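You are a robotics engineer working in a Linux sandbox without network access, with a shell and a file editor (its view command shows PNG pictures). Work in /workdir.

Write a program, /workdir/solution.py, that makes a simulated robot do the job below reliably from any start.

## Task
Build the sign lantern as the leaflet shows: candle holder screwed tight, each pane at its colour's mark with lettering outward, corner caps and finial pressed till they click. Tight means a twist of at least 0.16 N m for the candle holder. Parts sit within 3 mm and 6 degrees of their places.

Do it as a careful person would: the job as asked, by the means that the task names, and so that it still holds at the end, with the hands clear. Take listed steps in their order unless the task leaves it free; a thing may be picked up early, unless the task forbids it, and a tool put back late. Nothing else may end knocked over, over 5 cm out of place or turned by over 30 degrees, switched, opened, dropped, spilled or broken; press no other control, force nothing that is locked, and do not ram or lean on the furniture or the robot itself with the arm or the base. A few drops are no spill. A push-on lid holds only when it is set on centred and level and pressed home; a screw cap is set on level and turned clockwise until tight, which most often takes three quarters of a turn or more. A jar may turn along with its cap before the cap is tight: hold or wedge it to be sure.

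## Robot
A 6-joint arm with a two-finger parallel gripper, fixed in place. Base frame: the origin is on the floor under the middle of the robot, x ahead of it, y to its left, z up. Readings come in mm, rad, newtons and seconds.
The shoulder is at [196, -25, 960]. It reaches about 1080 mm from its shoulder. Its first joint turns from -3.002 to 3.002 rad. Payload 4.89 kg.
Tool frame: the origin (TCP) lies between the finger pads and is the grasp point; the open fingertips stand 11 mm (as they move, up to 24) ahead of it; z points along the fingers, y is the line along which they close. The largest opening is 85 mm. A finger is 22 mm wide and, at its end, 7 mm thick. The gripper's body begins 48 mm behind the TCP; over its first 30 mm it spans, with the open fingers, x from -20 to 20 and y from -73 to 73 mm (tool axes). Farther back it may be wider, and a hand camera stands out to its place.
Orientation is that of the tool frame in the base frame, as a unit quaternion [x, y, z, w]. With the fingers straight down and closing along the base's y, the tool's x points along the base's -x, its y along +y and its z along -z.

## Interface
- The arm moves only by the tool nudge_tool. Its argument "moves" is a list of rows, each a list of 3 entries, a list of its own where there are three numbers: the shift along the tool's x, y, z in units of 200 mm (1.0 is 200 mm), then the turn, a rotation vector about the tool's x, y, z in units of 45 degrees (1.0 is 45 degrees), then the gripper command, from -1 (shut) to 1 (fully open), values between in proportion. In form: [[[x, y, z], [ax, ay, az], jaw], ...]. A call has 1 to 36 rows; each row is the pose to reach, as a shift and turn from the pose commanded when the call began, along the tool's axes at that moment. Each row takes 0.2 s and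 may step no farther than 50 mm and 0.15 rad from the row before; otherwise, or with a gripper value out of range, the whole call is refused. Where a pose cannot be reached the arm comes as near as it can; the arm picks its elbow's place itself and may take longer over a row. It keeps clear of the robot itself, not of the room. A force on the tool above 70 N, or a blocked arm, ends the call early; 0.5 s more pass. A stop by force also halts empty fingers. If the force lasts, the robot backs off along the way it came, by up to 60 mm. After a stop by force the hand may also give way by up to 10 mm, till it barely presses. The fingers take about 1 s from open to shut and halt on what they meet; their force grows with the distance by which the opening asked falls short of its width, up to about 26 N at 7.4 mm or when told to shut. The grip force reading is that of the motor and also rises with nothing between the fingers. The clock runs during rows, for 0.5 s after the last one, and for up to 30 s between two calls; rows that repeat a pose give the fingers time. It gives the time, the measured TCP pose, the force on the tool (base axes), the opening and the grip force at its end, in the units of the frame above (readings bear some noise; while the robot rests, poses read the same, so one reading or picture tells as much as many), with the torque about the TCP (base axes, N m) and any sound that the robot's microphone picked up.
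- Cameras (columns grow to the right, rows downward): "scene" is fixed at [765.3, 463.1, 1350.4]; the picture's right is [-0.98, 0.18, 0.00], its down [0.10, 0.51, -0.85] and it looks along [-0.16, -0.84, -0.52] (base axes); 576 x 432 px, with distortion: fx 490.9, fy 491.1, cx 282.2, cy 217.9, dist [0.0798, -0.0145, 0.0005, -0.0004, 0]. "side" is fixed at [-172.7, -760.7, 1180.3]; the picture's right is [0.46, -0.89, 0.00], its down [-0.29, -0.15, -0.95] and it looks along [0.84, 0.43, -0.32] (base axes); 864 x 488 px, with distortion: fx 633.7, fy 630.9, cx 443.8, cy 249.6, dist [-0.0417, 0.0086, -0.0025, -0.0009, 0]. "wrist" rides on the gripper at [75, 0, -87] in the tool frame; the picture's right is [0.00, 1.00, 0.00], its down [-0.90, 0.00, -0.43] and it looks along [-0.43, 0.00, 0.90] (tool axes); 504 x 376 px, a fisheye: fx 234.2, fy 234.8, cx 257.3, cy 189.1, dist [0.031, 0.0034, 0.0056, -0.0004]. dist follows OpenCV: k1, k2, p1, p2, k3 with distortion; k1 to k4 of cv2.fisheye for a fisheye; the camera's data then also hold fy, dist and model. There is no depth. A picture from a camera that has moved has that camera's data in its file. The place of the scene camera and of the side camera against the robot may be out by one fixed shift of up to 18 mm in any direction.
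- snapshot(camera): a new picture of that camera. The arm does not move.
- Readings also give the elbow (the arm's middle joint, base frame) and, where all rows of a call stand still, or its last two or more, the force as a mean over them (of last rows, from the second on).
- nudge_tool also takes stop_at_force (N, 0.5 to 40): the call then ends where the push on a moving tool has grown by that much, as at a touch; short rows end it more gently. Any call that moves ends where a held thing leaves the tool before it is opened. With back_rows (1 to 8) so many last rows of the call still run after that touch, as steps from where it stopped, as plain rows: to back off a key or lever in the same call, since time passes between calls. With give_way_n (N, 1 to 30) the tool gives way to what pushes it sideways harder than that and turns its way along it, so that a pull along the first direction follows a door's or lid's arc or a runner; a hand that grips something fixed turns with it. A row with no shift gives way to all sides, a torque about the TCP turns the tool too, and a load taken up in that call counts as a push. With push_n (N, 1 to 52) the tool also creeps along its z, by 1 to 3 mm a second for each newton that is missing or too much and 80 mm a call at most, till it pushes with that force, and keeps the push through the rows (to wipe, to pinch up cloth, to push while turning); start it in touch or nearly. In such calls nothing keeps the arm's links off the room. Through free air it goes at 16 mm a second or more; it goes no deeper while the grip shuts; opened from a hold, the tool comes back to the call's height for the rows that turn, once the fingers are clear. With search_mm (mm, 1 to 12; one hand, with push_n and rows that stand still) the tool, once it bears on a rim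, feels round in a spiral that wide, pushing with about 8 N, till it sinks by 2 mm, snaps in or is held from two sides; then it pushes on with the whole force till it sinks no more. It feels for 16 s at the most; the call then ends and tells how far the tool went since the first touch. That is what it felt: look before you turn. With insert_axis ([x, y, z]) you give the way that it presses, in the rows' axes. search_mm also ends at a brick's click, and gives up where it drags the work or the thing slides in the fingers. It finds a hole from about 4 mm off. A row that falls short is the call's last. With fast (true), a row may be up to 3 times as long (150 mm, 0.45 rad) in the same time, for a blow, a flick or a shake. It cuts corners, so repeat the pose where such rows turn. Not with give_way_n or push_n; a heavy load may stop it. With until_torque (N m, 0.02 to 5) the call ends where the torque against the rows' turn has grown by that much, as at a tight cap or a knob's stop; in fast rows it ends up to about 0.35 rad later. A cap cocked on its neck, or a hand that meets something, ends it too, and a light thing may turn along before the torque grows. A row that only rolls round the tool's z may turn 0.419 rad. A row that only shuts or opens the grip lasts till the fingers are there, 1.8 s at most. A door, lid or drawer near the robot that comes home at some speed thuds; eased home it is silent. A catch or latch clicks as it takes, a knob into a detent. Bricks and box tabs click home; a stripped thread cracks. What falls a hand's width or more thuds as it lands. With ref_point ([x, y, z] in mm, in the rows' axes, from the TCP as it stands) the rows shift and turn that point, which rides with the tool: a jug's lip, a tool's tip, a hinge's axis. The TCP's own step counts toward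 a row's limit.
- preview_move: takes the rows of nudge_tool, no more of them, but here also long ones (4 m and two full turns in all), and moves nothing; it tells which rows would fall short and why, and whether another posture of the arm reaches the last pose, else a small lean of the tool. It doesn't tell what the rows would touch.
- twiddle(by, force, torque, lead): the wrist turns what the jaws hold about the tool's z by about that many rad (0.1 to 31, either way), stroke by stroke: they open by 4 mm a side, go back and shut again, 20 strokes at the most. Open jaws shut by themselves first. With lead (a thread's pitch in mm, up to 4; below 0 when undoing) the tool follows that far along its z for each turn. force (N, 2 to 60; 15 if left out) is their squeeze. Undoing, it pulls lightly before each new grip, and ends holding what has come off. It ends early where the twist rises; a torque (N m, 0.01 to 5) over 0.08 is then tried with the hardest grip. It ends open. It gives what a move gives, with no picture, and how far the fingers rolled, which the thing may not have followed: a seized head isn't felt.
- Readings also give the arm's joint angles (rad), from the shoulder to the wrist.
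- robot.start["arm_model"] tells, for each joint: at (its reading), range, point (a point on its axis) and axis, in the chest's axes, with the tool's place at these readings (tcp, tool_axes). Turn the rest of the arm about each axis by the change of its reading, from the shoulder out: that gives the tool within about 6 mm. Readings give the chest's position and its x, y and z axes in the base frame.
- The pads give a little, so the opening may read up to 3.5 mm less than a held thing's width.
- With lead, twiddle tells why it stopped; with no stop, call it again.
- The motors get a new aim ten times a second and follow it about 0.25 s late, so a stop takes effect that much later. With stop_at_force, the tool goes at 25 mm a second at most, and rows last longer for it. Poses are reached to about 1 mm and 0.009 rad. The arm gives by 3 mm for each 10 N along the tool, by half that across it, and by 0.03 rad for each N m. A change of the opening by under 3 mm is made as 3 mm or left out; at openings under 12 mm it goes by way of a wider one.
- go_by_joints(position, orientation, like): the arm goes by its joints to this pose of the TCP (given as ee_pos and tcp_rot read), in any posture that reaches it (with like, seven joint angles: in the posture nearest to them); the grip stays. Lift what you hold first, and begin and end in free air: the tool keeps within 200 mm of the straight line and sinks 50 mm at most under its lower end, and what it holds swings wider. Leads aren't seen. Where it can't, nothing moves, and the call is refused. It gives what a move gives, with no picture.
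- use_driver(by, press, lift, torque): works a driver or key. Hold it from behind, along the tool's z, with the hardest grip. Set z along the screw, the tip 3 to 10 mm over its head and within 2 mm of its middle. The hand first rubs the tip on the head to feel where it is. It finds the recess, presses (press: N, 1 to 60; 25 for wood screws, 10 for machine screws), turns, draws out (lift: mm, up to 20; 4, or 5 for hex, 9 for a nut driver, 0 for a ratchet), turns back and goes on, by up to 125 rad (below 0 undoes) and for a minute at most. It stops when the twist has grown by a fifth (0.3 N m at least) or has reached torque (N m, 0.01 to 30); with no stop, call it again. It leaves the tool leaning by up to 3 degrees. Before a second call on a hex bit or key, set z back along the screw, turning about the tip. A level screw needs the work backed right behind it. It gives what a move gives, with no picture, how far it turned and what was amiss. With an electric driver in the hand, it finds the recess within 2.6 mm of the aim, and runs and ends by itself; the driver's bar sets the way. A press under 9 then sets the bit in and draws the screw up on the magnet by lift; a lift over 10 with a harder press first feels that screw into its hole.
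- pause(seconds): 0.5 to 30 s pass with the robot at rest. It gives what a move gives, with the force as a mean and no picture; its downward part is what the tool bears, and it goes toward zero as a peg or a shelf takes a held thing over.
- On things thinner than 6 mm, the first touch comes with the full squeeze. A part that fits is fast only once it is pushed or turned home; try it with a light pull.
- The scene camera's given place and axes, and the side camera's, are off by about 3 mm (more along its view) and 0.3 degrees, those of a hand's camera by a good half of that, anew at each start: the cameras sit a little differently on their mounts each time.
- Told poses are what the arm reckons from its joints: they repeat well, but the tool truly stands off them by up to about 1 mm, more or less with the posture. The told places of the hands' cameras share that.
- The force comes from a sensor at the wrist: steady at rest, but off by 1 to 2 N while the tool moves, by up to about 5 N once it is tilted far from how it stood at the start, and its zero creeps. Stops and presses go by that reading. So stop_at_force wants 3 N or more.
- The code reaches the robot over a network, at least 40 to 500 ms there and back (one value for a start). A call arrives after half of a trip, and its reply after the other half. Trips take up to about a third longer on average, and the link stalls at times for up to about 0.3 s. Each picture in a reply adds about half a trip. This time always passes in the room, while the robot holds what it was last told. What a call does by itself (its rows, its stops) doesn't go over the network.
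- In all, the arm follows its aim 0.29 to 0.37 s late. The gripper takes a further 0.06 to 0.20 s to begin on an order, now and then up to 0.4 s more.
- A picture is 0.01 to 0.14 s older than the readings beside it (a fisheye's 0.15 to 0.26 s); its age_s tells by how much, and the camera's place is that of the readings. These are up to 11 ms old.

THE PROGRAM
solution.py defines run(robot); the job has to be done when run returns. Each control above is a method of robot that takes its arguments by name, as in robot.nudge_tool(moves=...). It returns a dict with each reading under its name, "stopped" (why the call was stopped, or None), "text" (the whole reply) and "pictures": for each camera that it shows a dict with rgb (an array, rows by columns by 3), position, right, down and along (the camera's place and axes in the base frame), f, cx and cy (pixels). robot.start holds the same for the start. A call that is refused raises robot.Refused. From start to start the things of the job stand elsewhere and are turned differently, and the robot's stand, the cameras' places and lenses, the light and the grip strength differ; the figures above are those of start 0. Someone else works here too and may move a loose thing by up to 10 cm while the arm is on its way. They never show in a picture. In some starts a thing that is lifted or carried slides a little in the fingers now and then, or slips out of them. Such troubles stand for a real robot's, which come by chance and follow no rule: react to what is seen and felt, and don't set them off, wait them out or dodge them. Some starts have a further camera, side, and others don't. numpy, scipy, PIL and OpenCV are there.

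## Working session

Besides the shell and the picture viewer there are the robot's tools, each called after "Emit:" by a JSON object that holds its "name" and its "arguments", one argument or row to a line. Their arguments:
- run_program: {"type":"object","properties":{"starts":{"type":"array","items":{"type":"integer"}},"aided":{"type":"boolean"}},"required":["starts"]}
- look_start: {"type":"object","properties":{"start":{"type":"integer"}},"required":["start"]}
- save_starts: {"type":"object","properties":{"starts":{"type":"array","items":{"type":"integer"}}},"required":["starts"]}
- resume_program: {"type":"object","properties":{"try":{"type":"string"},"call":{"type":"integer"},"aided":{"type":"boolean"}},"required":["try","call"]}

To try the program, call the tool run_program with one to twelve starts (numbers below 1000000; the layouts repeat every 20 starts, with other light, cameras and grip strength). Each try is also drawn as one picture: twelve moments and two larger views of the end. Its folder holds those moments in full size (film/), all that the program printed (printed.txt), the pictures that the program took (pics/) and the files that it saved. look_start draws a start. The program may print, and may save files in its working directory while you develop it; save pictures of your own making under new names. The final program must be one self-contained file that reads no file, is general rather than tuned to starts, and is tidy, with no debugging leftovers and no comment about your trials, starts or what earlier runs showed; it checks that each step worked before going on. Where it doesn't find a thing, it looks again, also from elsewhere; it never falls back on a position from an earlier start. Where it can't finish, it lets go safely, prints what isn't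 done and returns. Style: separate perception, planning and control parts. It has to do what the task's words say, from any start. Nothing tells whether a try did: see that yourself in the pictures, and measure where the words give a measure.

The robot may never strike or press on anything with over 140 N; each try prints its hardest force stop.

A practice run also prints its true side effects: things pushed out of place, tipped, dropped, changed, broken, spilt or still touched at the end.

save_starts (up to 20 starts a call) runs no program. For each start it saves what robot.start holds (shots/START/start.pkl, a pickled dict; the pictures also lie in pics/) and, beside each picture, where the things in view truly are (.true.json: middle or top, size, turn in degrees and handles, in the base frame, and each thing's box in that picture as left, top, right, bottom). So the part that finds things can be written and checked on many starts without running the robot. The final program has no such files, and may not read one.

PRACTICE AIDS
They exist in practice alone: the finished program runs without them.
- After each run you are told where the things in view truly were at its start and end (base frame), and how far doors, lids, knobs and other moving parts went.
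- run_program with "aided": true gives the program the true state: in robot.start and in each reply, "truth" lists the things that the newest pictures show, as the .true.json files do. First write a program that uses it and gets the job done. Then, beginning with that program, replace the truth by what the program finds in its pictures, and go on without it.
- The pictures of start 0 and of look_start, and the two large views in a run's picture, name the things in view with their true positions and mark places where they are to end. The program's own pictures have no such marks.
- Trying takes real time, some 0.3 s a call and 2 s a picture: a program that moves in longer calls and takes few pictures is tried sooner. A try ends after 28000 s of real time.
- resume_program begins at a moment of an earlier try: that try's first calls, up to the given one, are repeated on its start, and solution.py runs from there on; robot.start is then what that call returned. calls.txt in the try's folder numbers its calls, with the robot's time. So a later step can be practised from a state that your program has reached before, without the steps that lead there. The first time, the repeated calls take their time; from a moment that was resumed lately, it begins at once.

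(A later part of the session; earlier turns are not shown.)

```bash
cd /workdir; cat dev/src/10_geometry.py dev/src/20_parts.py
```

```text
import functools
import itertools

import cv2
import numpy as np
from scipy.spatial import ConvexHull
from scipy.spatial.transform import Rotation

# ======================================================================================
# Geometry (lengths in mm, angles in degrees unless a name says otherwise)
# ======================================================================================

X, Y, Z = np.eye(3)


def turn(axis, degrees):
    return Rotation.from_rotvec(np.radians(degrees) * np.asarray(axis, float)).as_matrix()


def rotation_vector(matrix):
    return np.degrees(Rotation.from_matrix(matrix).as_rotvec())


def unit(v):
    return v / (np.linalg.norm(v, axis=-1, keepdims=True) + 1e-12)


def wrap(angle, period=360.0):
    return (angle + period / 2) % period - period / 2


def heading(v):
    return float(np.degrees(np.arctan2(v[1], v[0])))


class Pose:
    """A rigid placement: position p and rotation matrix R."""

    def __init__(self, p=(0, 0, 0), R=None):
        self.p = np.array(p, float)
        self.R = np.eye(3) if R is None else np.array(R, float)

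    @staticmethod
    def upright(p, yaw=0.0):
        return Pose(p, turn(Z, yaw))

    def __matmul__(self, other):
        if isinstance(other, Pose):
            return Pose(self.R @ other.p + self.p, self.R @ other.R)
        return np.asarray(other, float) @ self.R.T + self.p

    def inverse(self):
        return Pose(-self.R.T @ self.p, self.R.T)

    def shifted(self, shift):
        return Pose(self.p + shift, self.R)

    def raised(self, height):
        return self.shifted(Z * height)

    def at_height(self, z):
        return Pose([self.p[0], self.p[1], z], self.R)

    def stepped(self, step):
        """This pose after a shift and a turn (six numbers) along its own axes."""
        return self @ Pose(step[:3], turn(step[3:], 1.0))

    def towards(self, other, share):
        swing = rotation_vector(self.R.T @ other.R)
        return Pose(self.p + share * (other.p - self.p), self.R @ turn(swing, share))

    @property
    def yaw(self):
        return heading(self.R[:, 0])

    @property
    def tilt(self):
        return float(np.degrees(np.arccos(np.clip(self.R[2, 2], -1, 1))))


class Convex:
    """A convex piece of a part: it hides what lies behind it and shows its outline."""

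    def __init__(self, vertices, creases=True, shown=True):
        hull = ConvexHull(vertices)
        self.centre = hull.points[hull.vertices].mean(0)
        self.radius = np.linalg.norm(hull.points - self.centre, axis=1).max()
        self.planes = np.unique(hull.equations.round(6), axis=0)
        self.creases, self.shown = creases, shown
        normals, ends, faces = hull.equations[:, :3], [], []
        for i, (corners, others) in enumerate(zip(hull.simplices, hull.neighbors)):
            for k, j in enumerate(others):
                if i < j and normals[i] @ normals[j] < 0.99999:
                    ends.append(hull.points[np.delete(corners, k)])
                    faces.append(normals[[i, j]])
        self.ends, self.faces = np.array(ends), np.array(faces)

    def distances(self, points):
        """How far points lie outside this piece, at the least."""
        return (points @ self.planes[:, :3].T + self.planes[:, 3]).max(1)

    def skin(self, spacing):
        """Points all over the piece."""
        corners = self.ends.reshape(-1, 3)
        axes = [np.linspace(low, high, int((high - low) / spacing) + 2)
                for low, high in zip(corners.min(0), corners.max(0))]
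        grid = np.stack(np.meshgrid(*axes), -1).reshape(-1, 3)
        return np.vstack([np.unique(corners, axis=0), grid[np.abs(self.distances(grid) + 0.4 * spacing) < 0.5 * spacing]])

    def edges_seen_from(self, eye):
        facing = np.einsum("nkc,nc->nk", self.faces, unit(eye - self.ends.mean(1)))
        outline = (facing[:, 0] > 0) != (facing[:, 1] > 0)
        sharp = (self.faces[:, 0] * self.faces[:, 1]).sum(1) < 0.8
        crease = sharp & (facing.min(1) > 0.15) & self.creases
        return self.ends[(outline | crease) & self.shown]

    def hides(self, eye, points, margin=-0.15):
        """Which points lie in or behind this piece, grown by margin, as seen from eye."""
        start = self.planes[:, :3] @ eye + self.planes[:, 3] - margin
        slope = (points - eye) @ self.planes[:, :3].T
        slope[np.abs(slope) < 1e-9] = 1e-9
        reach = -start / slope
        enter = np.where(slope < 0, reach, 0.0).max(1)
        leave = np.where(slope > 0, reach, 1.0).min(1)
        return enter < leave


def box(x, y, z, **style):
    return Convex(list(itertools.product(x, y, z)), **style)


def circle(radius, z, centre=(0, 0), corners=40):
    a = np.linspace(0, 2 * np.pi, corners, endpoint=False)
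    return np.stack([centre[0] + radius * np.cos(a), centre[1] + radius * np.sin(a), np.full(corners, z)], 1)


def rectangle(half_x, half_y, z, centre=(0, 0)):
    return np.array([[centre[0] + sx * half_x, centre[1] + sy * half_y, z]
                     for sx, sy in ((1, 1), (-1, 1), (-1, -1), (1, -1))], float)


def turned(profile, centre=(0, 0), **style):
    """A convex piece of revolution from (radius, height) pairs."""
    corners = 40 if max(r for r, _ in profile) > 6 else 20
    return Convex(np.vstack([circle(r, z, centre, corners) for r, z in profile]), **style)


def fourfold(points):
    return [points @ turn(Z, 90 * k).T for k in range(4)]


class Shape:
    """A part's look: convex pieces, and closed lines that are drawn on top faces."""

    def __init__(self, pieces, lines=(), spacing=2.0):
        self.pieces, self.spacing = pieces, spacing
        self.lines = [np.stack([loop, np.roll(loop, -1, 0)], 1) for loop in lines]

    def skin(self):
        return np.vstack([piece.skin(8.0) for piece in self.pieces])

    def edges(self, eye):
        """Points on the edges that show from eye (in the part's frame), and their directions."""
        ends = np.concatenate([piece.edges_seen_from(eye) for piece in self.pieces] + self.lines)
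        span = ends[:, 1] - ends[:, 0]
        length = np.linalg.norm(span, axis=1)
        counts = np.maximum(1, np.round(length / self.spacing)).astype(int)
        which = np.repeat(np.arange(len(ends)), counts)
        share = (np.concatenate([np.arange(n) for n in counts]) + 0.5) / counts[which]
        points = ends[which, 0] + span[which] * share[:, None]
        shows = ~self.hides(eye, points)
        return points[shows], unit(span[which])[shows]

    def hides(self, eye, points, margin=-0.15):
        hidden = np.zeros(len(points), bool)
        rays = unit(points - eye)
        for piece in self.pieces:
            near = np.linalg.norm(np.cross(rays, piece.centre - eye), axis=1) < piece.radius + abs(margin)
            near &= ~hidden
            if near.any():
                hidden[near] = piece.hides(eye, points[near], margin)
        return hidden


# ======================================================================================
# The kit and the hand. A part's origin is the middle of the face on which it rests.
# ======================================================================================

BASE_HEIGHT, TRAY_FLOOR = 28.0, 4.0
CORNER, MARK = 55.0, 66.6
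POST_LENGTH, TENON, PIN = 110.0, 15.0, 20.0
PANE_HEIGHT, FRAME_THICKNESS = 108.0, 10.0


def dome(radius, centre, start=0):
    return [(radius * np.cos(a), centre + radius * np.sin(a)) for a in np.radians(np.arange(start, 90, 17))]


BASE = Shape([box((-75, 75), (-75, 75), (-20, 0), shown=False)],
             fourfold(rectangle(5.43, 5.43, 0.0, (CORNER, CORNER)))
             + fourfold(rectangle(6.73, 32.24, 0.5, (MARK, 0))), spacing=3.0)
HOLDER = Shape([turned([(15, 0), (15, 11.5)], shown=False), turned([(22.5, 11.3), (22.5, 22.9)])],
               [circle(20.3, 22.9), circle(8.9, 26), circle(11, 26)], spacing=3.0)
CANDLE = Shape([turned([(7.9, 0), (7.9, 49), (7.2, 50)], creases=False)], [circle(7.2, 50)])
CHIMNEY = Shape([turned([(19, 0), (19, 72)])], [circle(16.6, 72)], spacing=3.0)
POST = Shape([box((2 * sx, 9 * sx), (2 * sy, 9 * sy), (0, POST_LENGTH)) for sx in (-1, 1) for sy in (-1, 1)]
             + [box((-4, 4), (-4, 4), (0, POST_LENGTH), shown=False), box((-5, 5), (-5, 5), (-TENON, 0), shown=False),
                turned([(3.75, 110), (3.75, 128), (2.2, 130)], creases=False)], spacing=4.0)
PANE = Shape([box((-50, 50), (-1.5, 1.5), (0, PANE_HEIGHT))], spacing=3.0)
FRAME = Shape([box((-70, 70), (-70, 70), (0, 10), creases=False)],
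              [rectangle(38, 38, 10)] + fourfold(circle(4.75, 10, (CORNER, CORNER), 16)), spacing=4.0)
CAP = Shape([turned([(8.3, 0), (8.3, 10.5)] + dome(8, 11, 17), creases=False)])
ROOF = Shape([Convex(np.vstack([rectangle(43, 43, 8.5), rectangle(43, 43, 11), rectangle(12, 12, 39)]),
                     creases=False),
              turned([(10.1, 39), (10.1, 53)]), turned([(3.7, 53), (3.7, 61.5), (2.3, 63)], creases=False)],
             spacing=3.0)
FINIAL = Shape([turned([(9.9, 0), (9.9, 10)], creases=False), turned(dome(12.5, 17.7, -34), creases=False)])

# Hue (middle, half width), least saturation, and range of brightness.
COLOURS = {
    "brass": (52, 20, 0.35, (35, 256)), "red": (357, 13, 0.42, (45, 256)), "jade": (155, 12, 0.30, (40, 256)),
    "wood": (17, 13, 0.20, (18, 200)), "teal": (180, 13, 0.22, (35, 256)), "green": (145, 18, 0.38, (45, 256)),
    "yellow": (55, 11, 0.55, (70, 256)), "orange": (24, 9, 0.66, (110, 256)), "blue": (215, 14, 0.45, (50, 256)),
}
PANE_COLOURS = ("yellow", "blue", "orange", "green")


class Kind:
    """A kind of loose part, and what tells it from afar.

    Each sign is a colour, a ring that has it and a ring that has not; a ring is (height, inner, outer radius).
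    """

    def __init__(self, name, shape, signs, rest=0.0, symmetry=None):
        self.name, self.shape, self.signs = name, shape, signs
        self.rest = rest              # height of its origin over the tray's floor
        self.symmetry = symmetry      # turn after which it looks the same; None for round parts
        self.colour = signs[0][0]
        self.least = 0.15


KINDS = {kind.name: kind for kind in [
    Kind("candle holder", HOLDER, [("brass", (20, 0, 20), (20, 28, 34))]),
    Kind("candle", CANDLE, [("red", (h, 0, 6), (h, 13, 19)) for h in (10, 28, 46)]),
    Kind("chimney", CHIMNEY, [("glass", (72, 16.5, 19), (72, 21.5, 25)), ("glass", (72, 16.5, 19), (72, 10, 14))]),
    Kind("post", POST, [("wood", (h, 0, 7), (h, 17, 23)) for h in (20, 50, 80, 104)], rest=16.0, symmetry=90),
    Kind("top frame", FRAME, [("wood", (10, 55, 67), (10, 0, 30)), ("wood", (10, 55, 67), (10, 102, 110))],
         rest=8.0, symmetry=90),
    Kind("corner cap", CAP, [("brass", (11, 0, 6), (11, 14, 20))]),
    Kind("roof", ROOF, [("red", (14, 26, 38), (14, 64, 72))], symmetry=90),
    Kind("finial", FINIAL, [("jade", (18, 0, 10), (18, 18, 24))]),
    *[Kind(f"{colour} pane", PANE, [(colour, (h, 0, 3), (120, 0, 3)) for h in (85, 102)], symmetry=180)
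      for colour in PANE_COLOURS],
]}

CAMERA_IN_TOOL = Pose([75, 0, -87], np.array([[0, 1, 0], [-0.90226, 0, -0.43119], [-0.43119, 0, 0.90226]]).T)


def fingertip_lead(opening):
    """How far the fingertips stand ahead of the TCP."""
    return float(np.interp(opening, [0, 15, 30, 45, 60, 85], [23.7, 24.3, 23.7, 21.6, 18.7, 11.0]))


@functools.lru_cache(maxsize=None)
def hand_shape(opening):
    """The fingers and the gripper's body, in the tool frame."""
    tip, gap = fingertip_lead(opening), opening / 2
    pieces = [box((-21, 21), (-45, 45), (-80, -54))]
    for s in (-1, 1):
        pad = [(x, s * y, z) for x in (-11, 11) for y, z in
               ((gap, tip), (gap + 7.5, tip), (gap + 14, tip - 22), (gap + 14, tip - 40), (gap, tip - 40))]
        link = [(x, s * y, z) for x in (-19, 19) for y, z in
                ((gap + 1, tip - 38), (gap + 16, tip - 35), (gap + 32, tip - 46), (62 + 0.3 * gap, -72), (8, -75))]
        pieces += [Convex(pad), Convex(link)]
    return Shape(pieces)



WRIST = Shape([box((35, 100), (-25, 25), (-125, -70)), turned([(42, -78), (48, -120), (48, -220)])])
```

```bash
cd /workdir; cat dev/src/30_perception.py
```

```text
# ======================================================================================
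# Perception
# ======================================================================================


class Lens:
    """Maps between camera coordinates and pixels."""

    def __init__(self, picture):
        self.focal = np.array([picture["f"], picture.get("fy", picture["f"])])
        self.centre = np.array([picture["cx"], picture["cy"]])
        self.dist = np.array(picture.get("dist", np.zeros(5)), float)
        self.fisheye = picture.get("model") == "fisheye"

    def _bend(self, angle):
        if self.fisheye:
            return angle * np.polyval([*self.dist[3::-1], 1.0], angle ** 2)
        slope = np.tan(np.minimum(angle, 0.9))
        return slope * np.polyval([self.dist[1], self.dist[0], 1.0], slope ** 2)

    def pixels(self, points):
        off = np.hypot(points[..., 0], points[..., 1]) + 1e-9
        scale = self._bend(np.arctan2(off, points[..., 2])) / off
        return points[..., :2] * scale[..., None] * self.focal + self.centre

    def rays(self, pixels):
        flat = (np.asarray(pixels, float) - self.centre) / self.focal
        angles = np.linspace(0, 1.5 if self.fisheye else 0.89, 600)
        angle = np.interp(np.linalg.norm(flat, axis=-1), self._bend(angles), angles)[..., None]
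        return np.concatenate([unit(flat) * np.sin(angle), np.cos(angle)], -1)


def told_camera_pose(picture):
    u, _, v = np.linalg.svd(np.array([picture["right"], picture["down"], picture["along"]], float).T)
    return Pose(picture["position"], u @ v)


def sample(image, pixels):
    flat = pixels.reshape(-1, 2).astype(np.float32)
    width = 4096
    padded = np.pad(flat, ((0, -len(flat) % width), (0, 0))).reshape(-1, width, 2)
    values = cv2.remap(image, padded, None, cv2.INTER_LINEAR, borderMode=cv2.BORDER_REPLICATE)
    return values.reshape(-1, *image.shape[2:])[:len(flat)].reshape(pixels.shape[:-1] + image.shape[2:])


def colour_map(image, name):
    """For each pixel, how well it has the named colour, from 0 to 1."""
    if name == "glass":
        pale = np.log(image.min(2) + 20)
        return np.clip(3 * (pale - cv2.medianBlur(pale, 5)) + 2 * (pale - cv2.blur(pale, (11, 11))), 0, 1)
    middle, width, least, (dark, bright) = COLOURS[name]
    hue, saturation, value = cv2.split(cv2.cvtColor(image, cv2.COLOR_RGB2HSV))
    margins = [(width - np.abs(wrap(hue - middle))) / 5, (saturation - least) / 0.12,
               (value - dark) / 20, (bright + 10 - value) / 20]
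    return np.clip(0.5 + np.min(margins, 0), 0, 1).astype(np.float32)


class View:
    """A picture of the hand camera, with the tool's pose and the camera's place on the tool."""

    def __init__(self, picture, tool, mount, opening):
        self.image = picture["rgb"].astype(np.float32)
        self.lens = Lens(picture)
        self.tool, self.mount = tool, mount
        self.hand = hand_shape(round(opening))
        self._colours = {}

    @property
    def camera(self):
        return self.tool @ self.mount

    def project(self, points):
        return self.lens.pixels(self.camera.inverse() @ points)

    def rays(self, pixels):
        return self.lens.rays(pixels) @ self.camera.R.T

    def colour(self, name):
        if name not in self._colours:
            self._colours[name] = colour_map(self.image, name)
        return self._colours[name]

    def open_area(self):
        """1 for pixels that show the room, 0 for the hand and the picture's dark corners."""
        height, width = self.image.shape[:2]
        pixels = np.stack(np.meshgrid(np.arange(2, width, 4), np.arange(2, height, 4)), -1).astype(float)
        far = self.camera.p + 400 * self.rays(pixels.reshape(-1, 2))
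        return cv2.resize(self.shows(far).reshape(pixels.shape[:2]).astype(np.float32), (width, height))

    def in_picture(self, pixels, border=5):
        height, width = self.image.shape[:2]
        inside = ((pixels > border) & (pixels < np.array([width, height]) - 1 - border)).all(-1)
        return inside & (np.linalg.norm(pixels - self.lens.centre, axis=-1) < 1.12 * self.lens.focal[0])

    def shows(self, points, others=()):
        """Which points are in the picture, hidden by neither the hand nor the other (shape, pose) pairs."""
        shows = self.in_picture(self.project(points))
        for shape, pose in [(self.hand, self.tool), *others]:
            back = pose.inverse()
            shows &= ~shape.hides(back @ self.camera.p, back @ points, margin=1.0 if shape is self.hand else 0.3)
        return shows


class EdgeTrace:
    """The edges of a shape in one view, and where the picture has edges near them."""

    STEP, LEAST = 0.25, 9.0

    def __init__(self, view, shape, pose, others=()):
        points, tangents = shape.edges(pose.inverse() @ view.camera.p)
        shows = view.shows(pose @ points, others)
        self.view, self.points, self.tangents = view, points[shows], tangents[shows]
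        self.pixels = view.project(pose @ self.points)
        self.along = unit(view.project(pose @ (self.points + 0.1 * self.tangents)) - self.pixels)
        self.across = self.along[:, ::-1] * [-1, 1]

    def contrast(self, reach):
        """Offsets across the edges, and the step in colour at each of them for each point."""
        offsets = np.arange(-reach - 1, reach + 1.01, self.STEP)
        line = self.pixels[:, None] + self.across[:, None] * offsets[:, None]
        colours = sum(sample(self.view.image, line + self.along[:, None] * s) for s in (-0.8, 0, 0.8)) / 3
        step = np.linalg.norm(colours[:, 8:] - colours[:, :-8], axis=2)
        light = np.linalg.norm(colours[:, 8:] + colours[:, :-8], axis=2) / 2
        return offsets[4:-4], step * np.sqrt(200 / (light + 60))

    def match(self, reach):
        """Finds for each point the nearest clear edge within reach pixels."""
        offsets, step = self.contrast(reach + 1)
        peak = np.zeros(step.shape, bool)
        peak[:, 1:-1] = (step[:, 1:-1] >= step[:, :-2]) & (step[:, 1:-1] > step[:, 2:])
        peak &= (step > self.LEAST) & (np.abs(offsets) <= reach)
        merit = peak * np.sqrt(step) * np.exp(-0.5 * (offsets / (0.6 * reach)) ** 2)
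        best = merit.argmax(1)
        height = step[np.arange(len(step)), best]
        weights = np.clip(step - 0.7 * height[:, None], 0, None) * (np.abs(offsets - offsets[best, None]) <= 1.0)
        shift = (weights * offsets).sum(1) / (weights.sum(1) + 1e-9)
        self.targets = self.pixels + self.across * shift[:, None]
        self.weights = peak.any(1) * np.minimum(1.0, height / 35.0)

    def misses(self, pose):
        return ((self.view.project(pose @ self.points) - self.targets) * self.across).sum(1)


def robust_solve(misses, weights, spreads, start, softness):
    """Gauss-Newton steps on misses(x) in pixels; spreads tell how far x may lie from zero."""
    x, free = np.array(start, float), np.flatnonzero(spreads)
    stiffness = np.diag(1.0 / np.asarray(spreads, float)[free] ** 2)
    now = misses(x)
    slopes = np.stack([(misses(x + 0.02 * np.eye(len(x))[i]) - now) / 0.02 for i in free], 1)
    for _ in range(5):
        trust = weights / (1 + (now / softness) ** 2) / 0.6 ** 2
        normal = slopes.T @ (slopes * trust[:, None]) + stiffness
        x[free] -= np.linalg.solve(normal, slopes.T @ (trust * now) + stiffness @ x[free])
        now = misses(x)
    return x, now


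class Fit:
    """A pose found from pictures; support is the share of the expected edges that were seen."""

    def __init__(self, pose, support, count):
        self.pose, self.support, self.count = pose, support, count


ON_TABLE = (20, 20, 0, 0, 0, 20)
SLIDING = (0, 0, 10, 0, 0, 0)


def fit_shape(shape, guess, views, spreads, others=(), reaches=(3.0, 2.0, 1.5, 1.2), pivot=None):
    """Moves a shape until its edges lie on those of the pictures; spreads are along the pivot's axes."""
    pivot = pivot or guess
    offset, step = pivot.inverse() @ guess, np.zeros(6)
    for reach in reaches:
        traces = [EdgeTrace(view, shape, pivot.stepped(step) @ offset, others) for view in views]
        traces = [trace for trace in traces if len(trace.points)]
        if not traces:
            return Fit(guess, 0.0, 0)
        for trace in traces:
            trace.match(reach)
        weights = np.concatenate([trace.weights for trace in traces])

        def misses(x):
            pose = pivot.stepped(x) @ offset
            return np.concatenate([trace.misses(pose) for trace in traces])

        step, left = robust_solve(misses, weights, spreads, step, softness=0.3 * reach)
    support = np.mean(np.minimum(1, 2 * weights) * (np.abs(left) < 0.8))
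    return Fit(pivot.stepped(step) @ offset, float(support), len(left))


def fit_held(shape, guess, view):
    """The pose of a part in the fingers, which may have slid along its own z from the guess."""
    fits = [fit_shape(shape, guess.raised(-slide), [view], SLIDING, reaches=(2.0, 1.2)) for slide in range(0, 24, 2)]
    return max(fits, key=lambda fit: fit.support - 0.004 * np.linalg.norm(fit.pose.p - guess.p))


def calibrate(base, views):
    """Finds the camera's place on the tool, and the base's pose, from views of the base."""
    x = np.zeros(12)
    spreads = (3, 3, 3, 0.4, 0.4, 0.4, 20, 20, 20, 0, 0, 20)

    def apply(values):
        for view in views:
            view.mount = CAMERA_IN_TOOL.stepped(values[:6])
        return base.stepped(values[6:])

    for reach in (7.0, 4.0, 2.0, 1.5):
        pose = apply(x)
        traces = [EdgeTrace(view, BASE, pose) for view in views]
        for trace in traces:
            trace.match(reach)
        weights = np.concatenate([trace.weights for trace in traces])

        def misses(values):
            moved = apply(values)
            return np.concatenate([trace.misses(moved) for trace in traces])

        x, left = robust_solve(misses, weights, spreads, x, softness=0.3 * reach)
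    pose = apply(x)
    return views[0].mount, Fit(pose, float(np.mean((weights > 0) & (np.abs(left) < 0.8))), len(left))


def align(shape, guess, views, span, yaws=(0.0,), twists=(0.0,), leans=(0.0,), others=()):
    """Tries level shifts of up to span mm, turns and leans, for the pose with the most contrast on its edges."""
    shifts = np.linspace(-span, span, 2 * min(8, int(span / 0.5)) + 1)
    trials = np.array(list(itertools.product(shifts, shifts, [0], leans, [0], twists)))
    best, reach = (-1.0, guess), 30
    for yaw in yaws:
        pose = Pose.upright(guess.p, guess.yaw + yaw)
        total, count = np.zeros(len(trials)), 0
        for view in views:
            trace = EdgeTrace(view, shape, pose, others)
            if not len(trace.points):
                continue
            trace.targets = trace.pixels
            slopes = np.stack([trace.misses(pose.stepped(0.1 * move)) / 0.1 for move in np.eye(6)])
            _, step = trace.contrast(reach)
            columns = np.clip(np.round((trials @ slopes + reach) / trace.STEP).astype(int), 0, step.shape[1] - 1)
            total += np.sqrt(np.minimum(step, 70))[np.arange(len(step)), columns].sum(1)
            count += len(step)
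        if count and total.max() / count > best[0]:
            best = (total.max() / count, pose.stepped(trials[total.argmax()]))
    return best[1]


class TopMap:
    """Level slices through the room around a place, coloured from several views."""

    def __init__(self, views, centre, half_size, cell=1.5):
        self.views, self.cell = views, cell
        steps = np.arange(-half_size, half_size + cell, cell)
        self.places = np.stack(np.meshgrid(centre[0] + steps, centre[1] + steps), -1)

    def slice(self, colour, z):
        points = np.concatenate([self.places, np.full(self.places.shape[:2] + (1,), z)], -1)
        total, weight = 0.0, 0.02
        for view in self.views:
            pixels = view.project(points)
            seen = sample(view.open_area, pixels) * (300 / np.linalg.norm(points - view.camera.p, axis=-1)) ** 2
            total, weight = total + seen * sample(view.colour(colour), pixels), weight + seen
        return (total / weight).astype(np.float32)

    def ring_mean(self, colour, z, ring):
        height, inner, outer = ring
        n = int(np.ceil(outer / self.cell))
        r = self.cell * np.hypot(*np.mgrid[-n:n + 1, -n:n + 1])
        kernel = ((r >= inner) & (r <= outer)).astype(np.float32)
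        return cv2.filter2D(self.slice(colour, z + height), -1, kernel / kernel.sum())

    def likeness(self, kind, z):
        scores = [self.ring_mean(colour, z, inside) - self.ring_mean(colour, z, outside)
                  for colour, inside, outside in kind.signs]
        return (np.mean(scores, 0) + np.min(scores, 0)) / 2

    def streaks(self, score):
        """The mean of a score along the best line of a pane's length through each place, and that line's heading."""
        n, means = int(48 / self.cell), []
        headings = np.arange(0, 180, 4)
        for yaw in headings:
            kernel = np.zeros((2 * n + 1, 2 * n + 1), np.float32)
            end = np.round(n * turn(Z, yaw)[:2, 0]).astype(int)
            cv2.line(kernel, tuple(map(int, n - end)), tuple(map(int, n + end)), 1.0)
            means.append(cv2.filter2D(score, -1, kernel / kernel.sum()))
        return np.max(means, 0), headings[np.argmax(means, 0)]

    def candidates(self, kind, z, count):
        """The likeliest places of upright parts of a kind, as (likeness, pose)."""
        score = self.likeness(kind, z)
        score, yaws = self.streaks(score) if kind.shape is PANE else (score, np.zeros(score.shape))
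        found = []
        while len(found) < count and score.max() > kind.least:
            at = np.unravel_index(score.argmax(), score.shape)
            found.append((float(score[at]), Pose.upright([*self.places[at], z], yaws[at])))
            score[np.linalg.norm(self.places - self.places[at], axis=-1) < 25] = -1
        return found


def refit(kind, guess, views, span=3.0, any_yaw=False, others=()):
    """The pose of a part that stands within span mm of the guess; a pane may lean a little in its clips."""
    yaws = np.arange(0, 90, 5.0) if any_yaw and kind.symmetry == 90 else (0.0,)
    twists = (-2.0, -1.0, 0.0, 1.0, 2.0) if kind.symmetry else (0.0,)
    leans = np.linspace(-1.5, 1.5, 7) if kind.shape is PANE else (0.0,)
    guess = align(kind.shape, guess, views, span, yaws, twists, leans, others)
    spreads = (20, 20, 0, 2 * (kind.shape is PANE), 0, 20 * bool(kind.symmetry))
    return fit_shape(kind.shape, guess, views, spreads, others, reaches=(2.0, 1.5, 1.2))


def find_parts(kind, top, z, count):
    """Upright parts of a kind at the height z, as (merit, pose)."""
    found = []
    for likeness, guess in top.candidates(kind, z, count + 1):
        fit = refit(kind, guess, top.views, span=8.0, any_yaw=kind.shape is not POST)
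        found.append((likeness * fit.support, fit.pose))
    return found


def lettering_contrast(pane, view):
    """How much the brightness varies in the middle of the face of a pane that the view shows."""
    x, z = np.meshgrid(np.arange(-36, 36, 1.0), np.arange(56, 82, 1.0))
    face = np.log(sample(view.image, view.project(pane @ np.stack([x, 0 * x, z], -1))).mean(2) + 10)
    return float(np.std(cv2.blur(face, (3, 3)) - cv2.blur(face, (21, 1))))


def rails_run_along_x(frame, views):
    """Whether the pale rails that show in the top frame's window run along its x."""
    rails = np.array([[x, y, 0.0] for x in range(-16, 17, 4) for y in (-25, 25)])
    paleness = [np.mean([sample(view.image, view.project(frame @ points)).min(1).mean() for view in views])
                for points in fourfold(rails)[:2]]
    return paleness[0] > paleness[1]


def find_base(view):
    """Finds the base by its marks in a view from above; None if it does not show."""
    def blobs(colour):
        mask = (view.colour(colour) * view.open_area > 0.5).astype(np.uint8)
        _, _, stats, centres = cv2.connectedComponentsWithStats(mask)
        areas = stats[1:, cv2.CC_STAT_AREA]
        rays = view.rays(centres[1:][(areas > 25) & (areas < 6000)])
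        return [ray / -ray[2] for ray in rays if ray[2] < -0.5]

    guesses = []
    for trio in itertools.product(*(blobs(colour) for colour in ("blue", "green", "yellow"))):
        for k in range(3):
            a, b, c = trio[k:] + trio[:k]
            middle, span = (a + b) / 2, np.linalg.norm(a - b)
            depth = 2 * MARK / max(span, 1e-6)
            arm = (c - middle) * depth
            error = abs(np.linalg.norm(arm) - MARK) + abs(arm @ unit(a - b))
            if error < 12 and 100 < depth < 700:
                guesses.append((error, Pose.upright(view.camera.p + depth * middle, heading(a - b))))
    fits = [fit_shape(BASE, pose, [view], (20, 20, 20, 0, 0, 20), reaches=(4, 3, 2, 1.5))
            for _, pose in sorted(guesses, key=lambda guess: guess[0])[:6]]
    fits = [fit for fit in fits if fit.support > 0.6 and fit.count > 120]
    return max(fits, key=lambda fit: fit.support).pose if fits else None


def read_marks(base, views):
    """For each pane colour, the side of the base (0 to 3, in quarter turns from its x) that bears its mark."""
    likeness = np.zeros((4, 4))
    for side, points in enumerate(fourfold(np.array([[MARK, y, 0.5] for y in range(-26, 27, 4)]))):
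        for view in views:
            pixels = view.project(base @ points)[view.shows(base @ points)]
            if len(pixels):
                likeness[side] += [sample(view.colour(colour), pixels).sum() for colour in PANE_COLOURS]
    sides = max(itertools.permutations(range(4)), key=lambda order: likeness[list(order), range(4)].sum())
    return dict(zip(PANE_COLOURS, sides))


def find_trays(views, centre, table_z):
    """The middles of the large teal areas on the table."""
    top = TopMap(views, centre, 650, cell=5.0)
    mask = cv2.morphologyEx((top.slice("teal", table_z) > 0.5).astype(np.uint8), cv2.MORPH_CLOSE, np.ones((3, 3)))
    count, labels, stats, _ = cv2.connectedComponentsWithStats(mask)
    areas = [(stats[i, cv2.CC_STAT_AREA] * top.cell ** 2, i) for i in range(1, count)]
    return [np.array([*cv2.minAreaRect(top.places[labels == i].astype(np.float32))[0], table_z])
            for area, i in sorted(areas, reverse=True)[:3] if area > 15000]
```

```bash
cd /workdir; cat dev/src/35_planning.py dev/src/40_control.py
```

```text
# ======================================================================================
# Planning
# ======================================================================================


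def tool_rotation(facing, lean=0.0):
    """Fingers down, the camera's side towards the heading facing; lean swings the tips away from that side."""
    return turn(Z, facing) @ turn(X, 180) @ turn(Y, -lean)


def facing_of(tool):
    return heading(tool.R[:, 1]) + 90.0


def viewpoint(target, distance, facing, lean=0.0):
    """The tool's pose from which the hand camera sees a place from that far."""
    R = tool_rotation(facing, lean)
    return Pose(target - R @ (CAMERA_IN_TOOL.p + distance * (turn(Y, -8) @ Z)), R)


class Reach:
    """What the arm's length and its last joint allow."""

    ARM, WRIST_OFFSET, HAND = 817.0, 100.0, 242.0

    def __init__(self, axis):
        self.axis = np.array([axis[0], axis[1], 0.0])
        self.shoulder = np.array(axis, float)

    def spare(self, tool):
        """By how much the arm could stretch farther."""
        wrist = tool.p - self.HAND * tool.R[:, 2]
        offset = unit(np.cross(tool.R[:, 2], np.cross(Z, wrist - self.axis)))
        return self.ARM - np.linalg.norm(wrist - self.WRIST_OFFSET * offset - self.shoulder)

    def drawn_in(self, tool, spare=12.0):
        """The pose, drawn towards the robot as far as it takes to reach it."""
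        while self.spare(tool) < spare:
            tool = tool.shifted(-3 * unit((tool.p - self.axis) * [1, 1, 0]))
        return tool

    def bearing(self, p):
        """The heading from the arm's first joint to a place."""
        return heading(p - self.axis)

    def easy_facing(self, p):
        return self.bearing(p) + 180.0

    def wrist_roll(self, tool):
        """How far the tool is turned from the middle of the last joint's range."""
        return wrap(facing_of(tool) - self.bearing(tool.p) - 168.0)


class Grip:
    """How a kind of part is taken: the TCP in the part's frame, the width there, and the tool's lean."""

    def __init__(self, height, width, lean=0.0, aside=0.0, spare=18.0):
        self.point, self.width, self.lean = np.array([0.0, aside, height]), width, lean
        self.opening = width + spare

    def tool(self, part_pose):
        return part_pose @ Pose(self.point, tool_rotation(0.0, self.lean))


GRIPS = {HOLDER: Grip(27, 44.6), CANDLE: Grip(43, 16), CHIMNEY: Grip(54, 38), POST: Grip(95, 18, lean=32),
         PANE: Grip(98, 3), FRAME: Grip(19, 32, aside=54), CAP: Grip(26.5, 16.8), ROOF: Grip(64.7, 20),
         FINIAL: Grip(27, 24.8)}


class Part:
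    """A part of the kit, and where it was last seen."""

    def __init__(self, kind, pose):
        self.kind, self.shape, self.pose = kind, kind.shape, pose
        self.grip = GRIPS[kind.shape]
        self.period = kind.symmetry or 15       # the turn from one way of taking it to the next
        self.seat = None                        # its pose on the base, once it is fitted


def clearance(points, obstacles, enough=25.0):
    """How far points keep from (shape, pose) pairs."""
    least = enough
    for shape, pose in obstacles:
        local = pose.inverse() @ points
        for piece in shape.pieces:
            near = local[np.linalg.norm(local - piece.centre, axis=1) < piece.radius + least]
            if len(near):
                least = min(least, piece.distances(near).min())
    return least


def hand_points(opening):
    return np.vstack([hand_shape(round(opening)).skin, WRIST.skin])


def variants(pose, period):
    return [pose @ Pose(R=turn(Z, yaw)) for yaw in range(0, 360, period)]


def awkwardness(tool, opening, obstacles, reach):
    """Grows as the hand comes close to things, and as the wrist has to turn."""
    roll = abs(wrap(facing_of(tool) - reach.easy_facing(tool.p)))
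    room = clearance(tool @ hand_points(opening), obstacles, enough=15.0)
    barred = abs(reach.wrist_roll(tool)) > 160 or reach.spare(tool.raised(30)) < 0
    return (roll / 45) ** 2 + (15 - room) + 100 * barred


def travel_height(start, end, points, obstacles, reach):
    """The least height of the TCP at which the points, riding with the tool, clear all things on the way."""
    count = int(np.linalg.norm(end.p - start.p) / 30 + np.linalg.norm(rotation_vector(start.R.T @ end.R)) / 15) + 2
    z = max(start.p[2], end.p[2])
    for pose in between(start, end, np.linspace(0, 1, count + 1)[1:-1], reach):
        while clearance(pose.at_height(z) @ points, obstacles) < 12:
            z += 8
    return z


def swing_between(start, end, reach):
    """The turn about the vertical from one pose to another that keeps the last joint within its range."""
    return wrap(reach.bearing(end.p) - reach.bearing(start.p)) + reach.wrist_roll(end) - reach.wrist_roll(start)


def between(start, end, shares, reach):
    swing = swing_between(start, end, reach)
    unswung = Pose(end.p, turn(Z, -swing) @ end.R)
    poses = [start.towards(unswung, share) for share in shares]
    return [Pose(pose.p, turn(Z, swing * share) @ pose.R) for share, pose in zip(shares, poses)]


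# ======================================================================================
# Control
# ======================================================================================


class Trouble(Exception):
    """A step did not work out as it should."""


class Slipped(Trouble):
    """The held part has left the fingers."""


class Arm:
    """Moves the arm and the fingers, and keeps their latest readings."""

    ROW_SHIFT, ROW_TURN, CALL_ROWS = 42.0, 7.8, 36

    def __init__(self, robot):
        self.robot = robot
        self.jaw = 1.0
        self.mount = CAMERA_IN_TOOL
        self.reach = Reach(np.array(robot.start["arm_model"]["point"][0]) + robot.start["chest position"])
        self.camera_offsets = []
        self._read(robot.start)
        self.aim = self.tool

    def _read(self, reply):
        self.tool = Pose(reply["ee_pos"], Rotation.from_quat(reply["tcp_rot"]).as_matrix())
        self.force, self.torque = np.array(reply["contact_force"]), np.array(reply["ft_torque"])
        self.opening, self.stopped, self.text = reply["grip_width"], reply["stopped"], reply["text"]

    def send(self, poses, **options):
        """One call through the given poses. Returns whether it ran to its end."""
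        start = self.aim
        steps = [start.inverse() @ pose for pose in poses]
        rows = [[(step.p / 200).tolist(), (rotation_vector(step.R) / 45).tolist(), self.jaw] for step in steps]
        self._read(self.robot.nudge_tool(moves=rows, **options))
        if "out of reach" in self.text:
            self.aim, self.stopped = self.tool, "out of reach"
        elif "the measured one" in self.text:
            self.aim = self.tool
        elif self.stopped or "push_n" in options:
            turned_too = not np.allclose(start.R, poses[-1].R, atol=1e-6)
            self.aim = Pose(self.tool.p, self.tool.R if turned_too else start.R)
        else:
            self.aim = poses[-1]
        if self.stopped and "left the tool" in self.stopped:
            raise Slipped("it slipped out of the fingers")
        return not self.stopped

    def _leg(self, start, end, speed):
        """Rows along a straight line, easing in and out."""
        swing = swing_between(start, end, self.reach)
        angle = abs(swing) + np.linalg.norm(rotation_vector(start.R.T @ turn(Z, -swing) @ end.R))
        size = max(np.linalg.norm(end.p - start.p) / self.ROW_SHIFT, angle / self.ROW_TURN) / speed
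        count = int(np.ceil(size)) + 3
        ramp = np.minimum(1.0, np.minimum(np.arange(1, count + 1), np.arange(count, 0, -1)) / 4)
        return between(start, end, np.cumsum(ramp) / ramp.sum(), self.reach)

    def move(self, *stops, speed=1.0):
        """Goes through free air by way of the given poses."""
        poses, last = [], self.aim
        for stop in stops:
            if np.linalg.norm(stop.p - last.p) > 0.05 or not np.allclose(stop.R, last.R, atol=1e-3):
                poses += self._leg(last, stop, speed)
                last = stop
        poses.append(last)
        while poses:
            count = 1
            while (count < min(len(poses), self.CALL_ROWS)
                   and np.linalg.norm(rotation_vector(self.aim.R.T @ poses[count].R)) < 165):
                count += 1
            if not self.send(poses[:count]):
                raise Trouble(f"the arm was stopped: {self.stopped}")
            poses = poses[count:]
        if np.linalg.norm(self.tool.p - self.aim.p) > 1.5:
            self.aim = Pose(self.tool.p, self.aim.R)

    def settle(self, target, point=np.zeros(3)):
        """Corrects the pose in small steps until a point that rides with the tool is where target puts it."""
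        for _ in range(4):
            twist = rotation_vector(target.R @ self.tool.R.T)
            twist = twist * (np.abs(twist) > 0.4)
            error = target @ point - Pose(self.tool.p, turn(twist, 1.0) @ self.tool.R) @ point
            error = error * (np.abs(error) > [0.58, 0.58, 1.5])
            if not twist.any() and not error.any():
                return
            self.move(Pose(self.aim.p + error, turn(twist, 1.0) @ self.aim.R))

    def feel(self, shift, force=4.0, row=1.0):
        """Goes slowly by a shift until something pushes back. Returns whether it did."""
        count = int(np.ceil(np.linalg.norm(shift) / row))
        poses = [self.aim.shifted(shift * (k + 1) / count) for k in range(count)]
        for k in range(0, count, self.CALL_ROWS):
            if not self.send(poses[k:k + self.CALL_ROWS], stop_at_force=force):
                return True
        return False

    def press(self, force, rows=6, **options):
        """Pushes straight down with a force."""
        self.send([self.aim] * rows, push_n=force, insert_axis=(self.aim.R.T @ -Z).tolist(), **options)

    def set_opening(self, opening):
        """Takes effect with the next move."""
        self.jaw = float(np.clip(2 * opening / 85 - 1, -1, 1))

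    def work_fingers(self, opening):
        self.set_opening(opening)
        self.send([self.aim] * 3)

    def look(self):
        """A picture of the hand camera; it also gives the finest reading of the tool's pose."""
        picture = self.robot.snapshot(camera="wrist")["pictures"]["wrist"]
        tool = told_camera_pose(picture) @ CAMERA_IN_TOOL.inverse()
        if len(self.camera_offsets) < 12:
            self.camera_offsets.append(tool.p - self.tool.p)
        self.tool = tool.shifted(-np.mean(self.camera_offsets, 0))
        return View(picture, self.tool, self.mount, self.opening)
```

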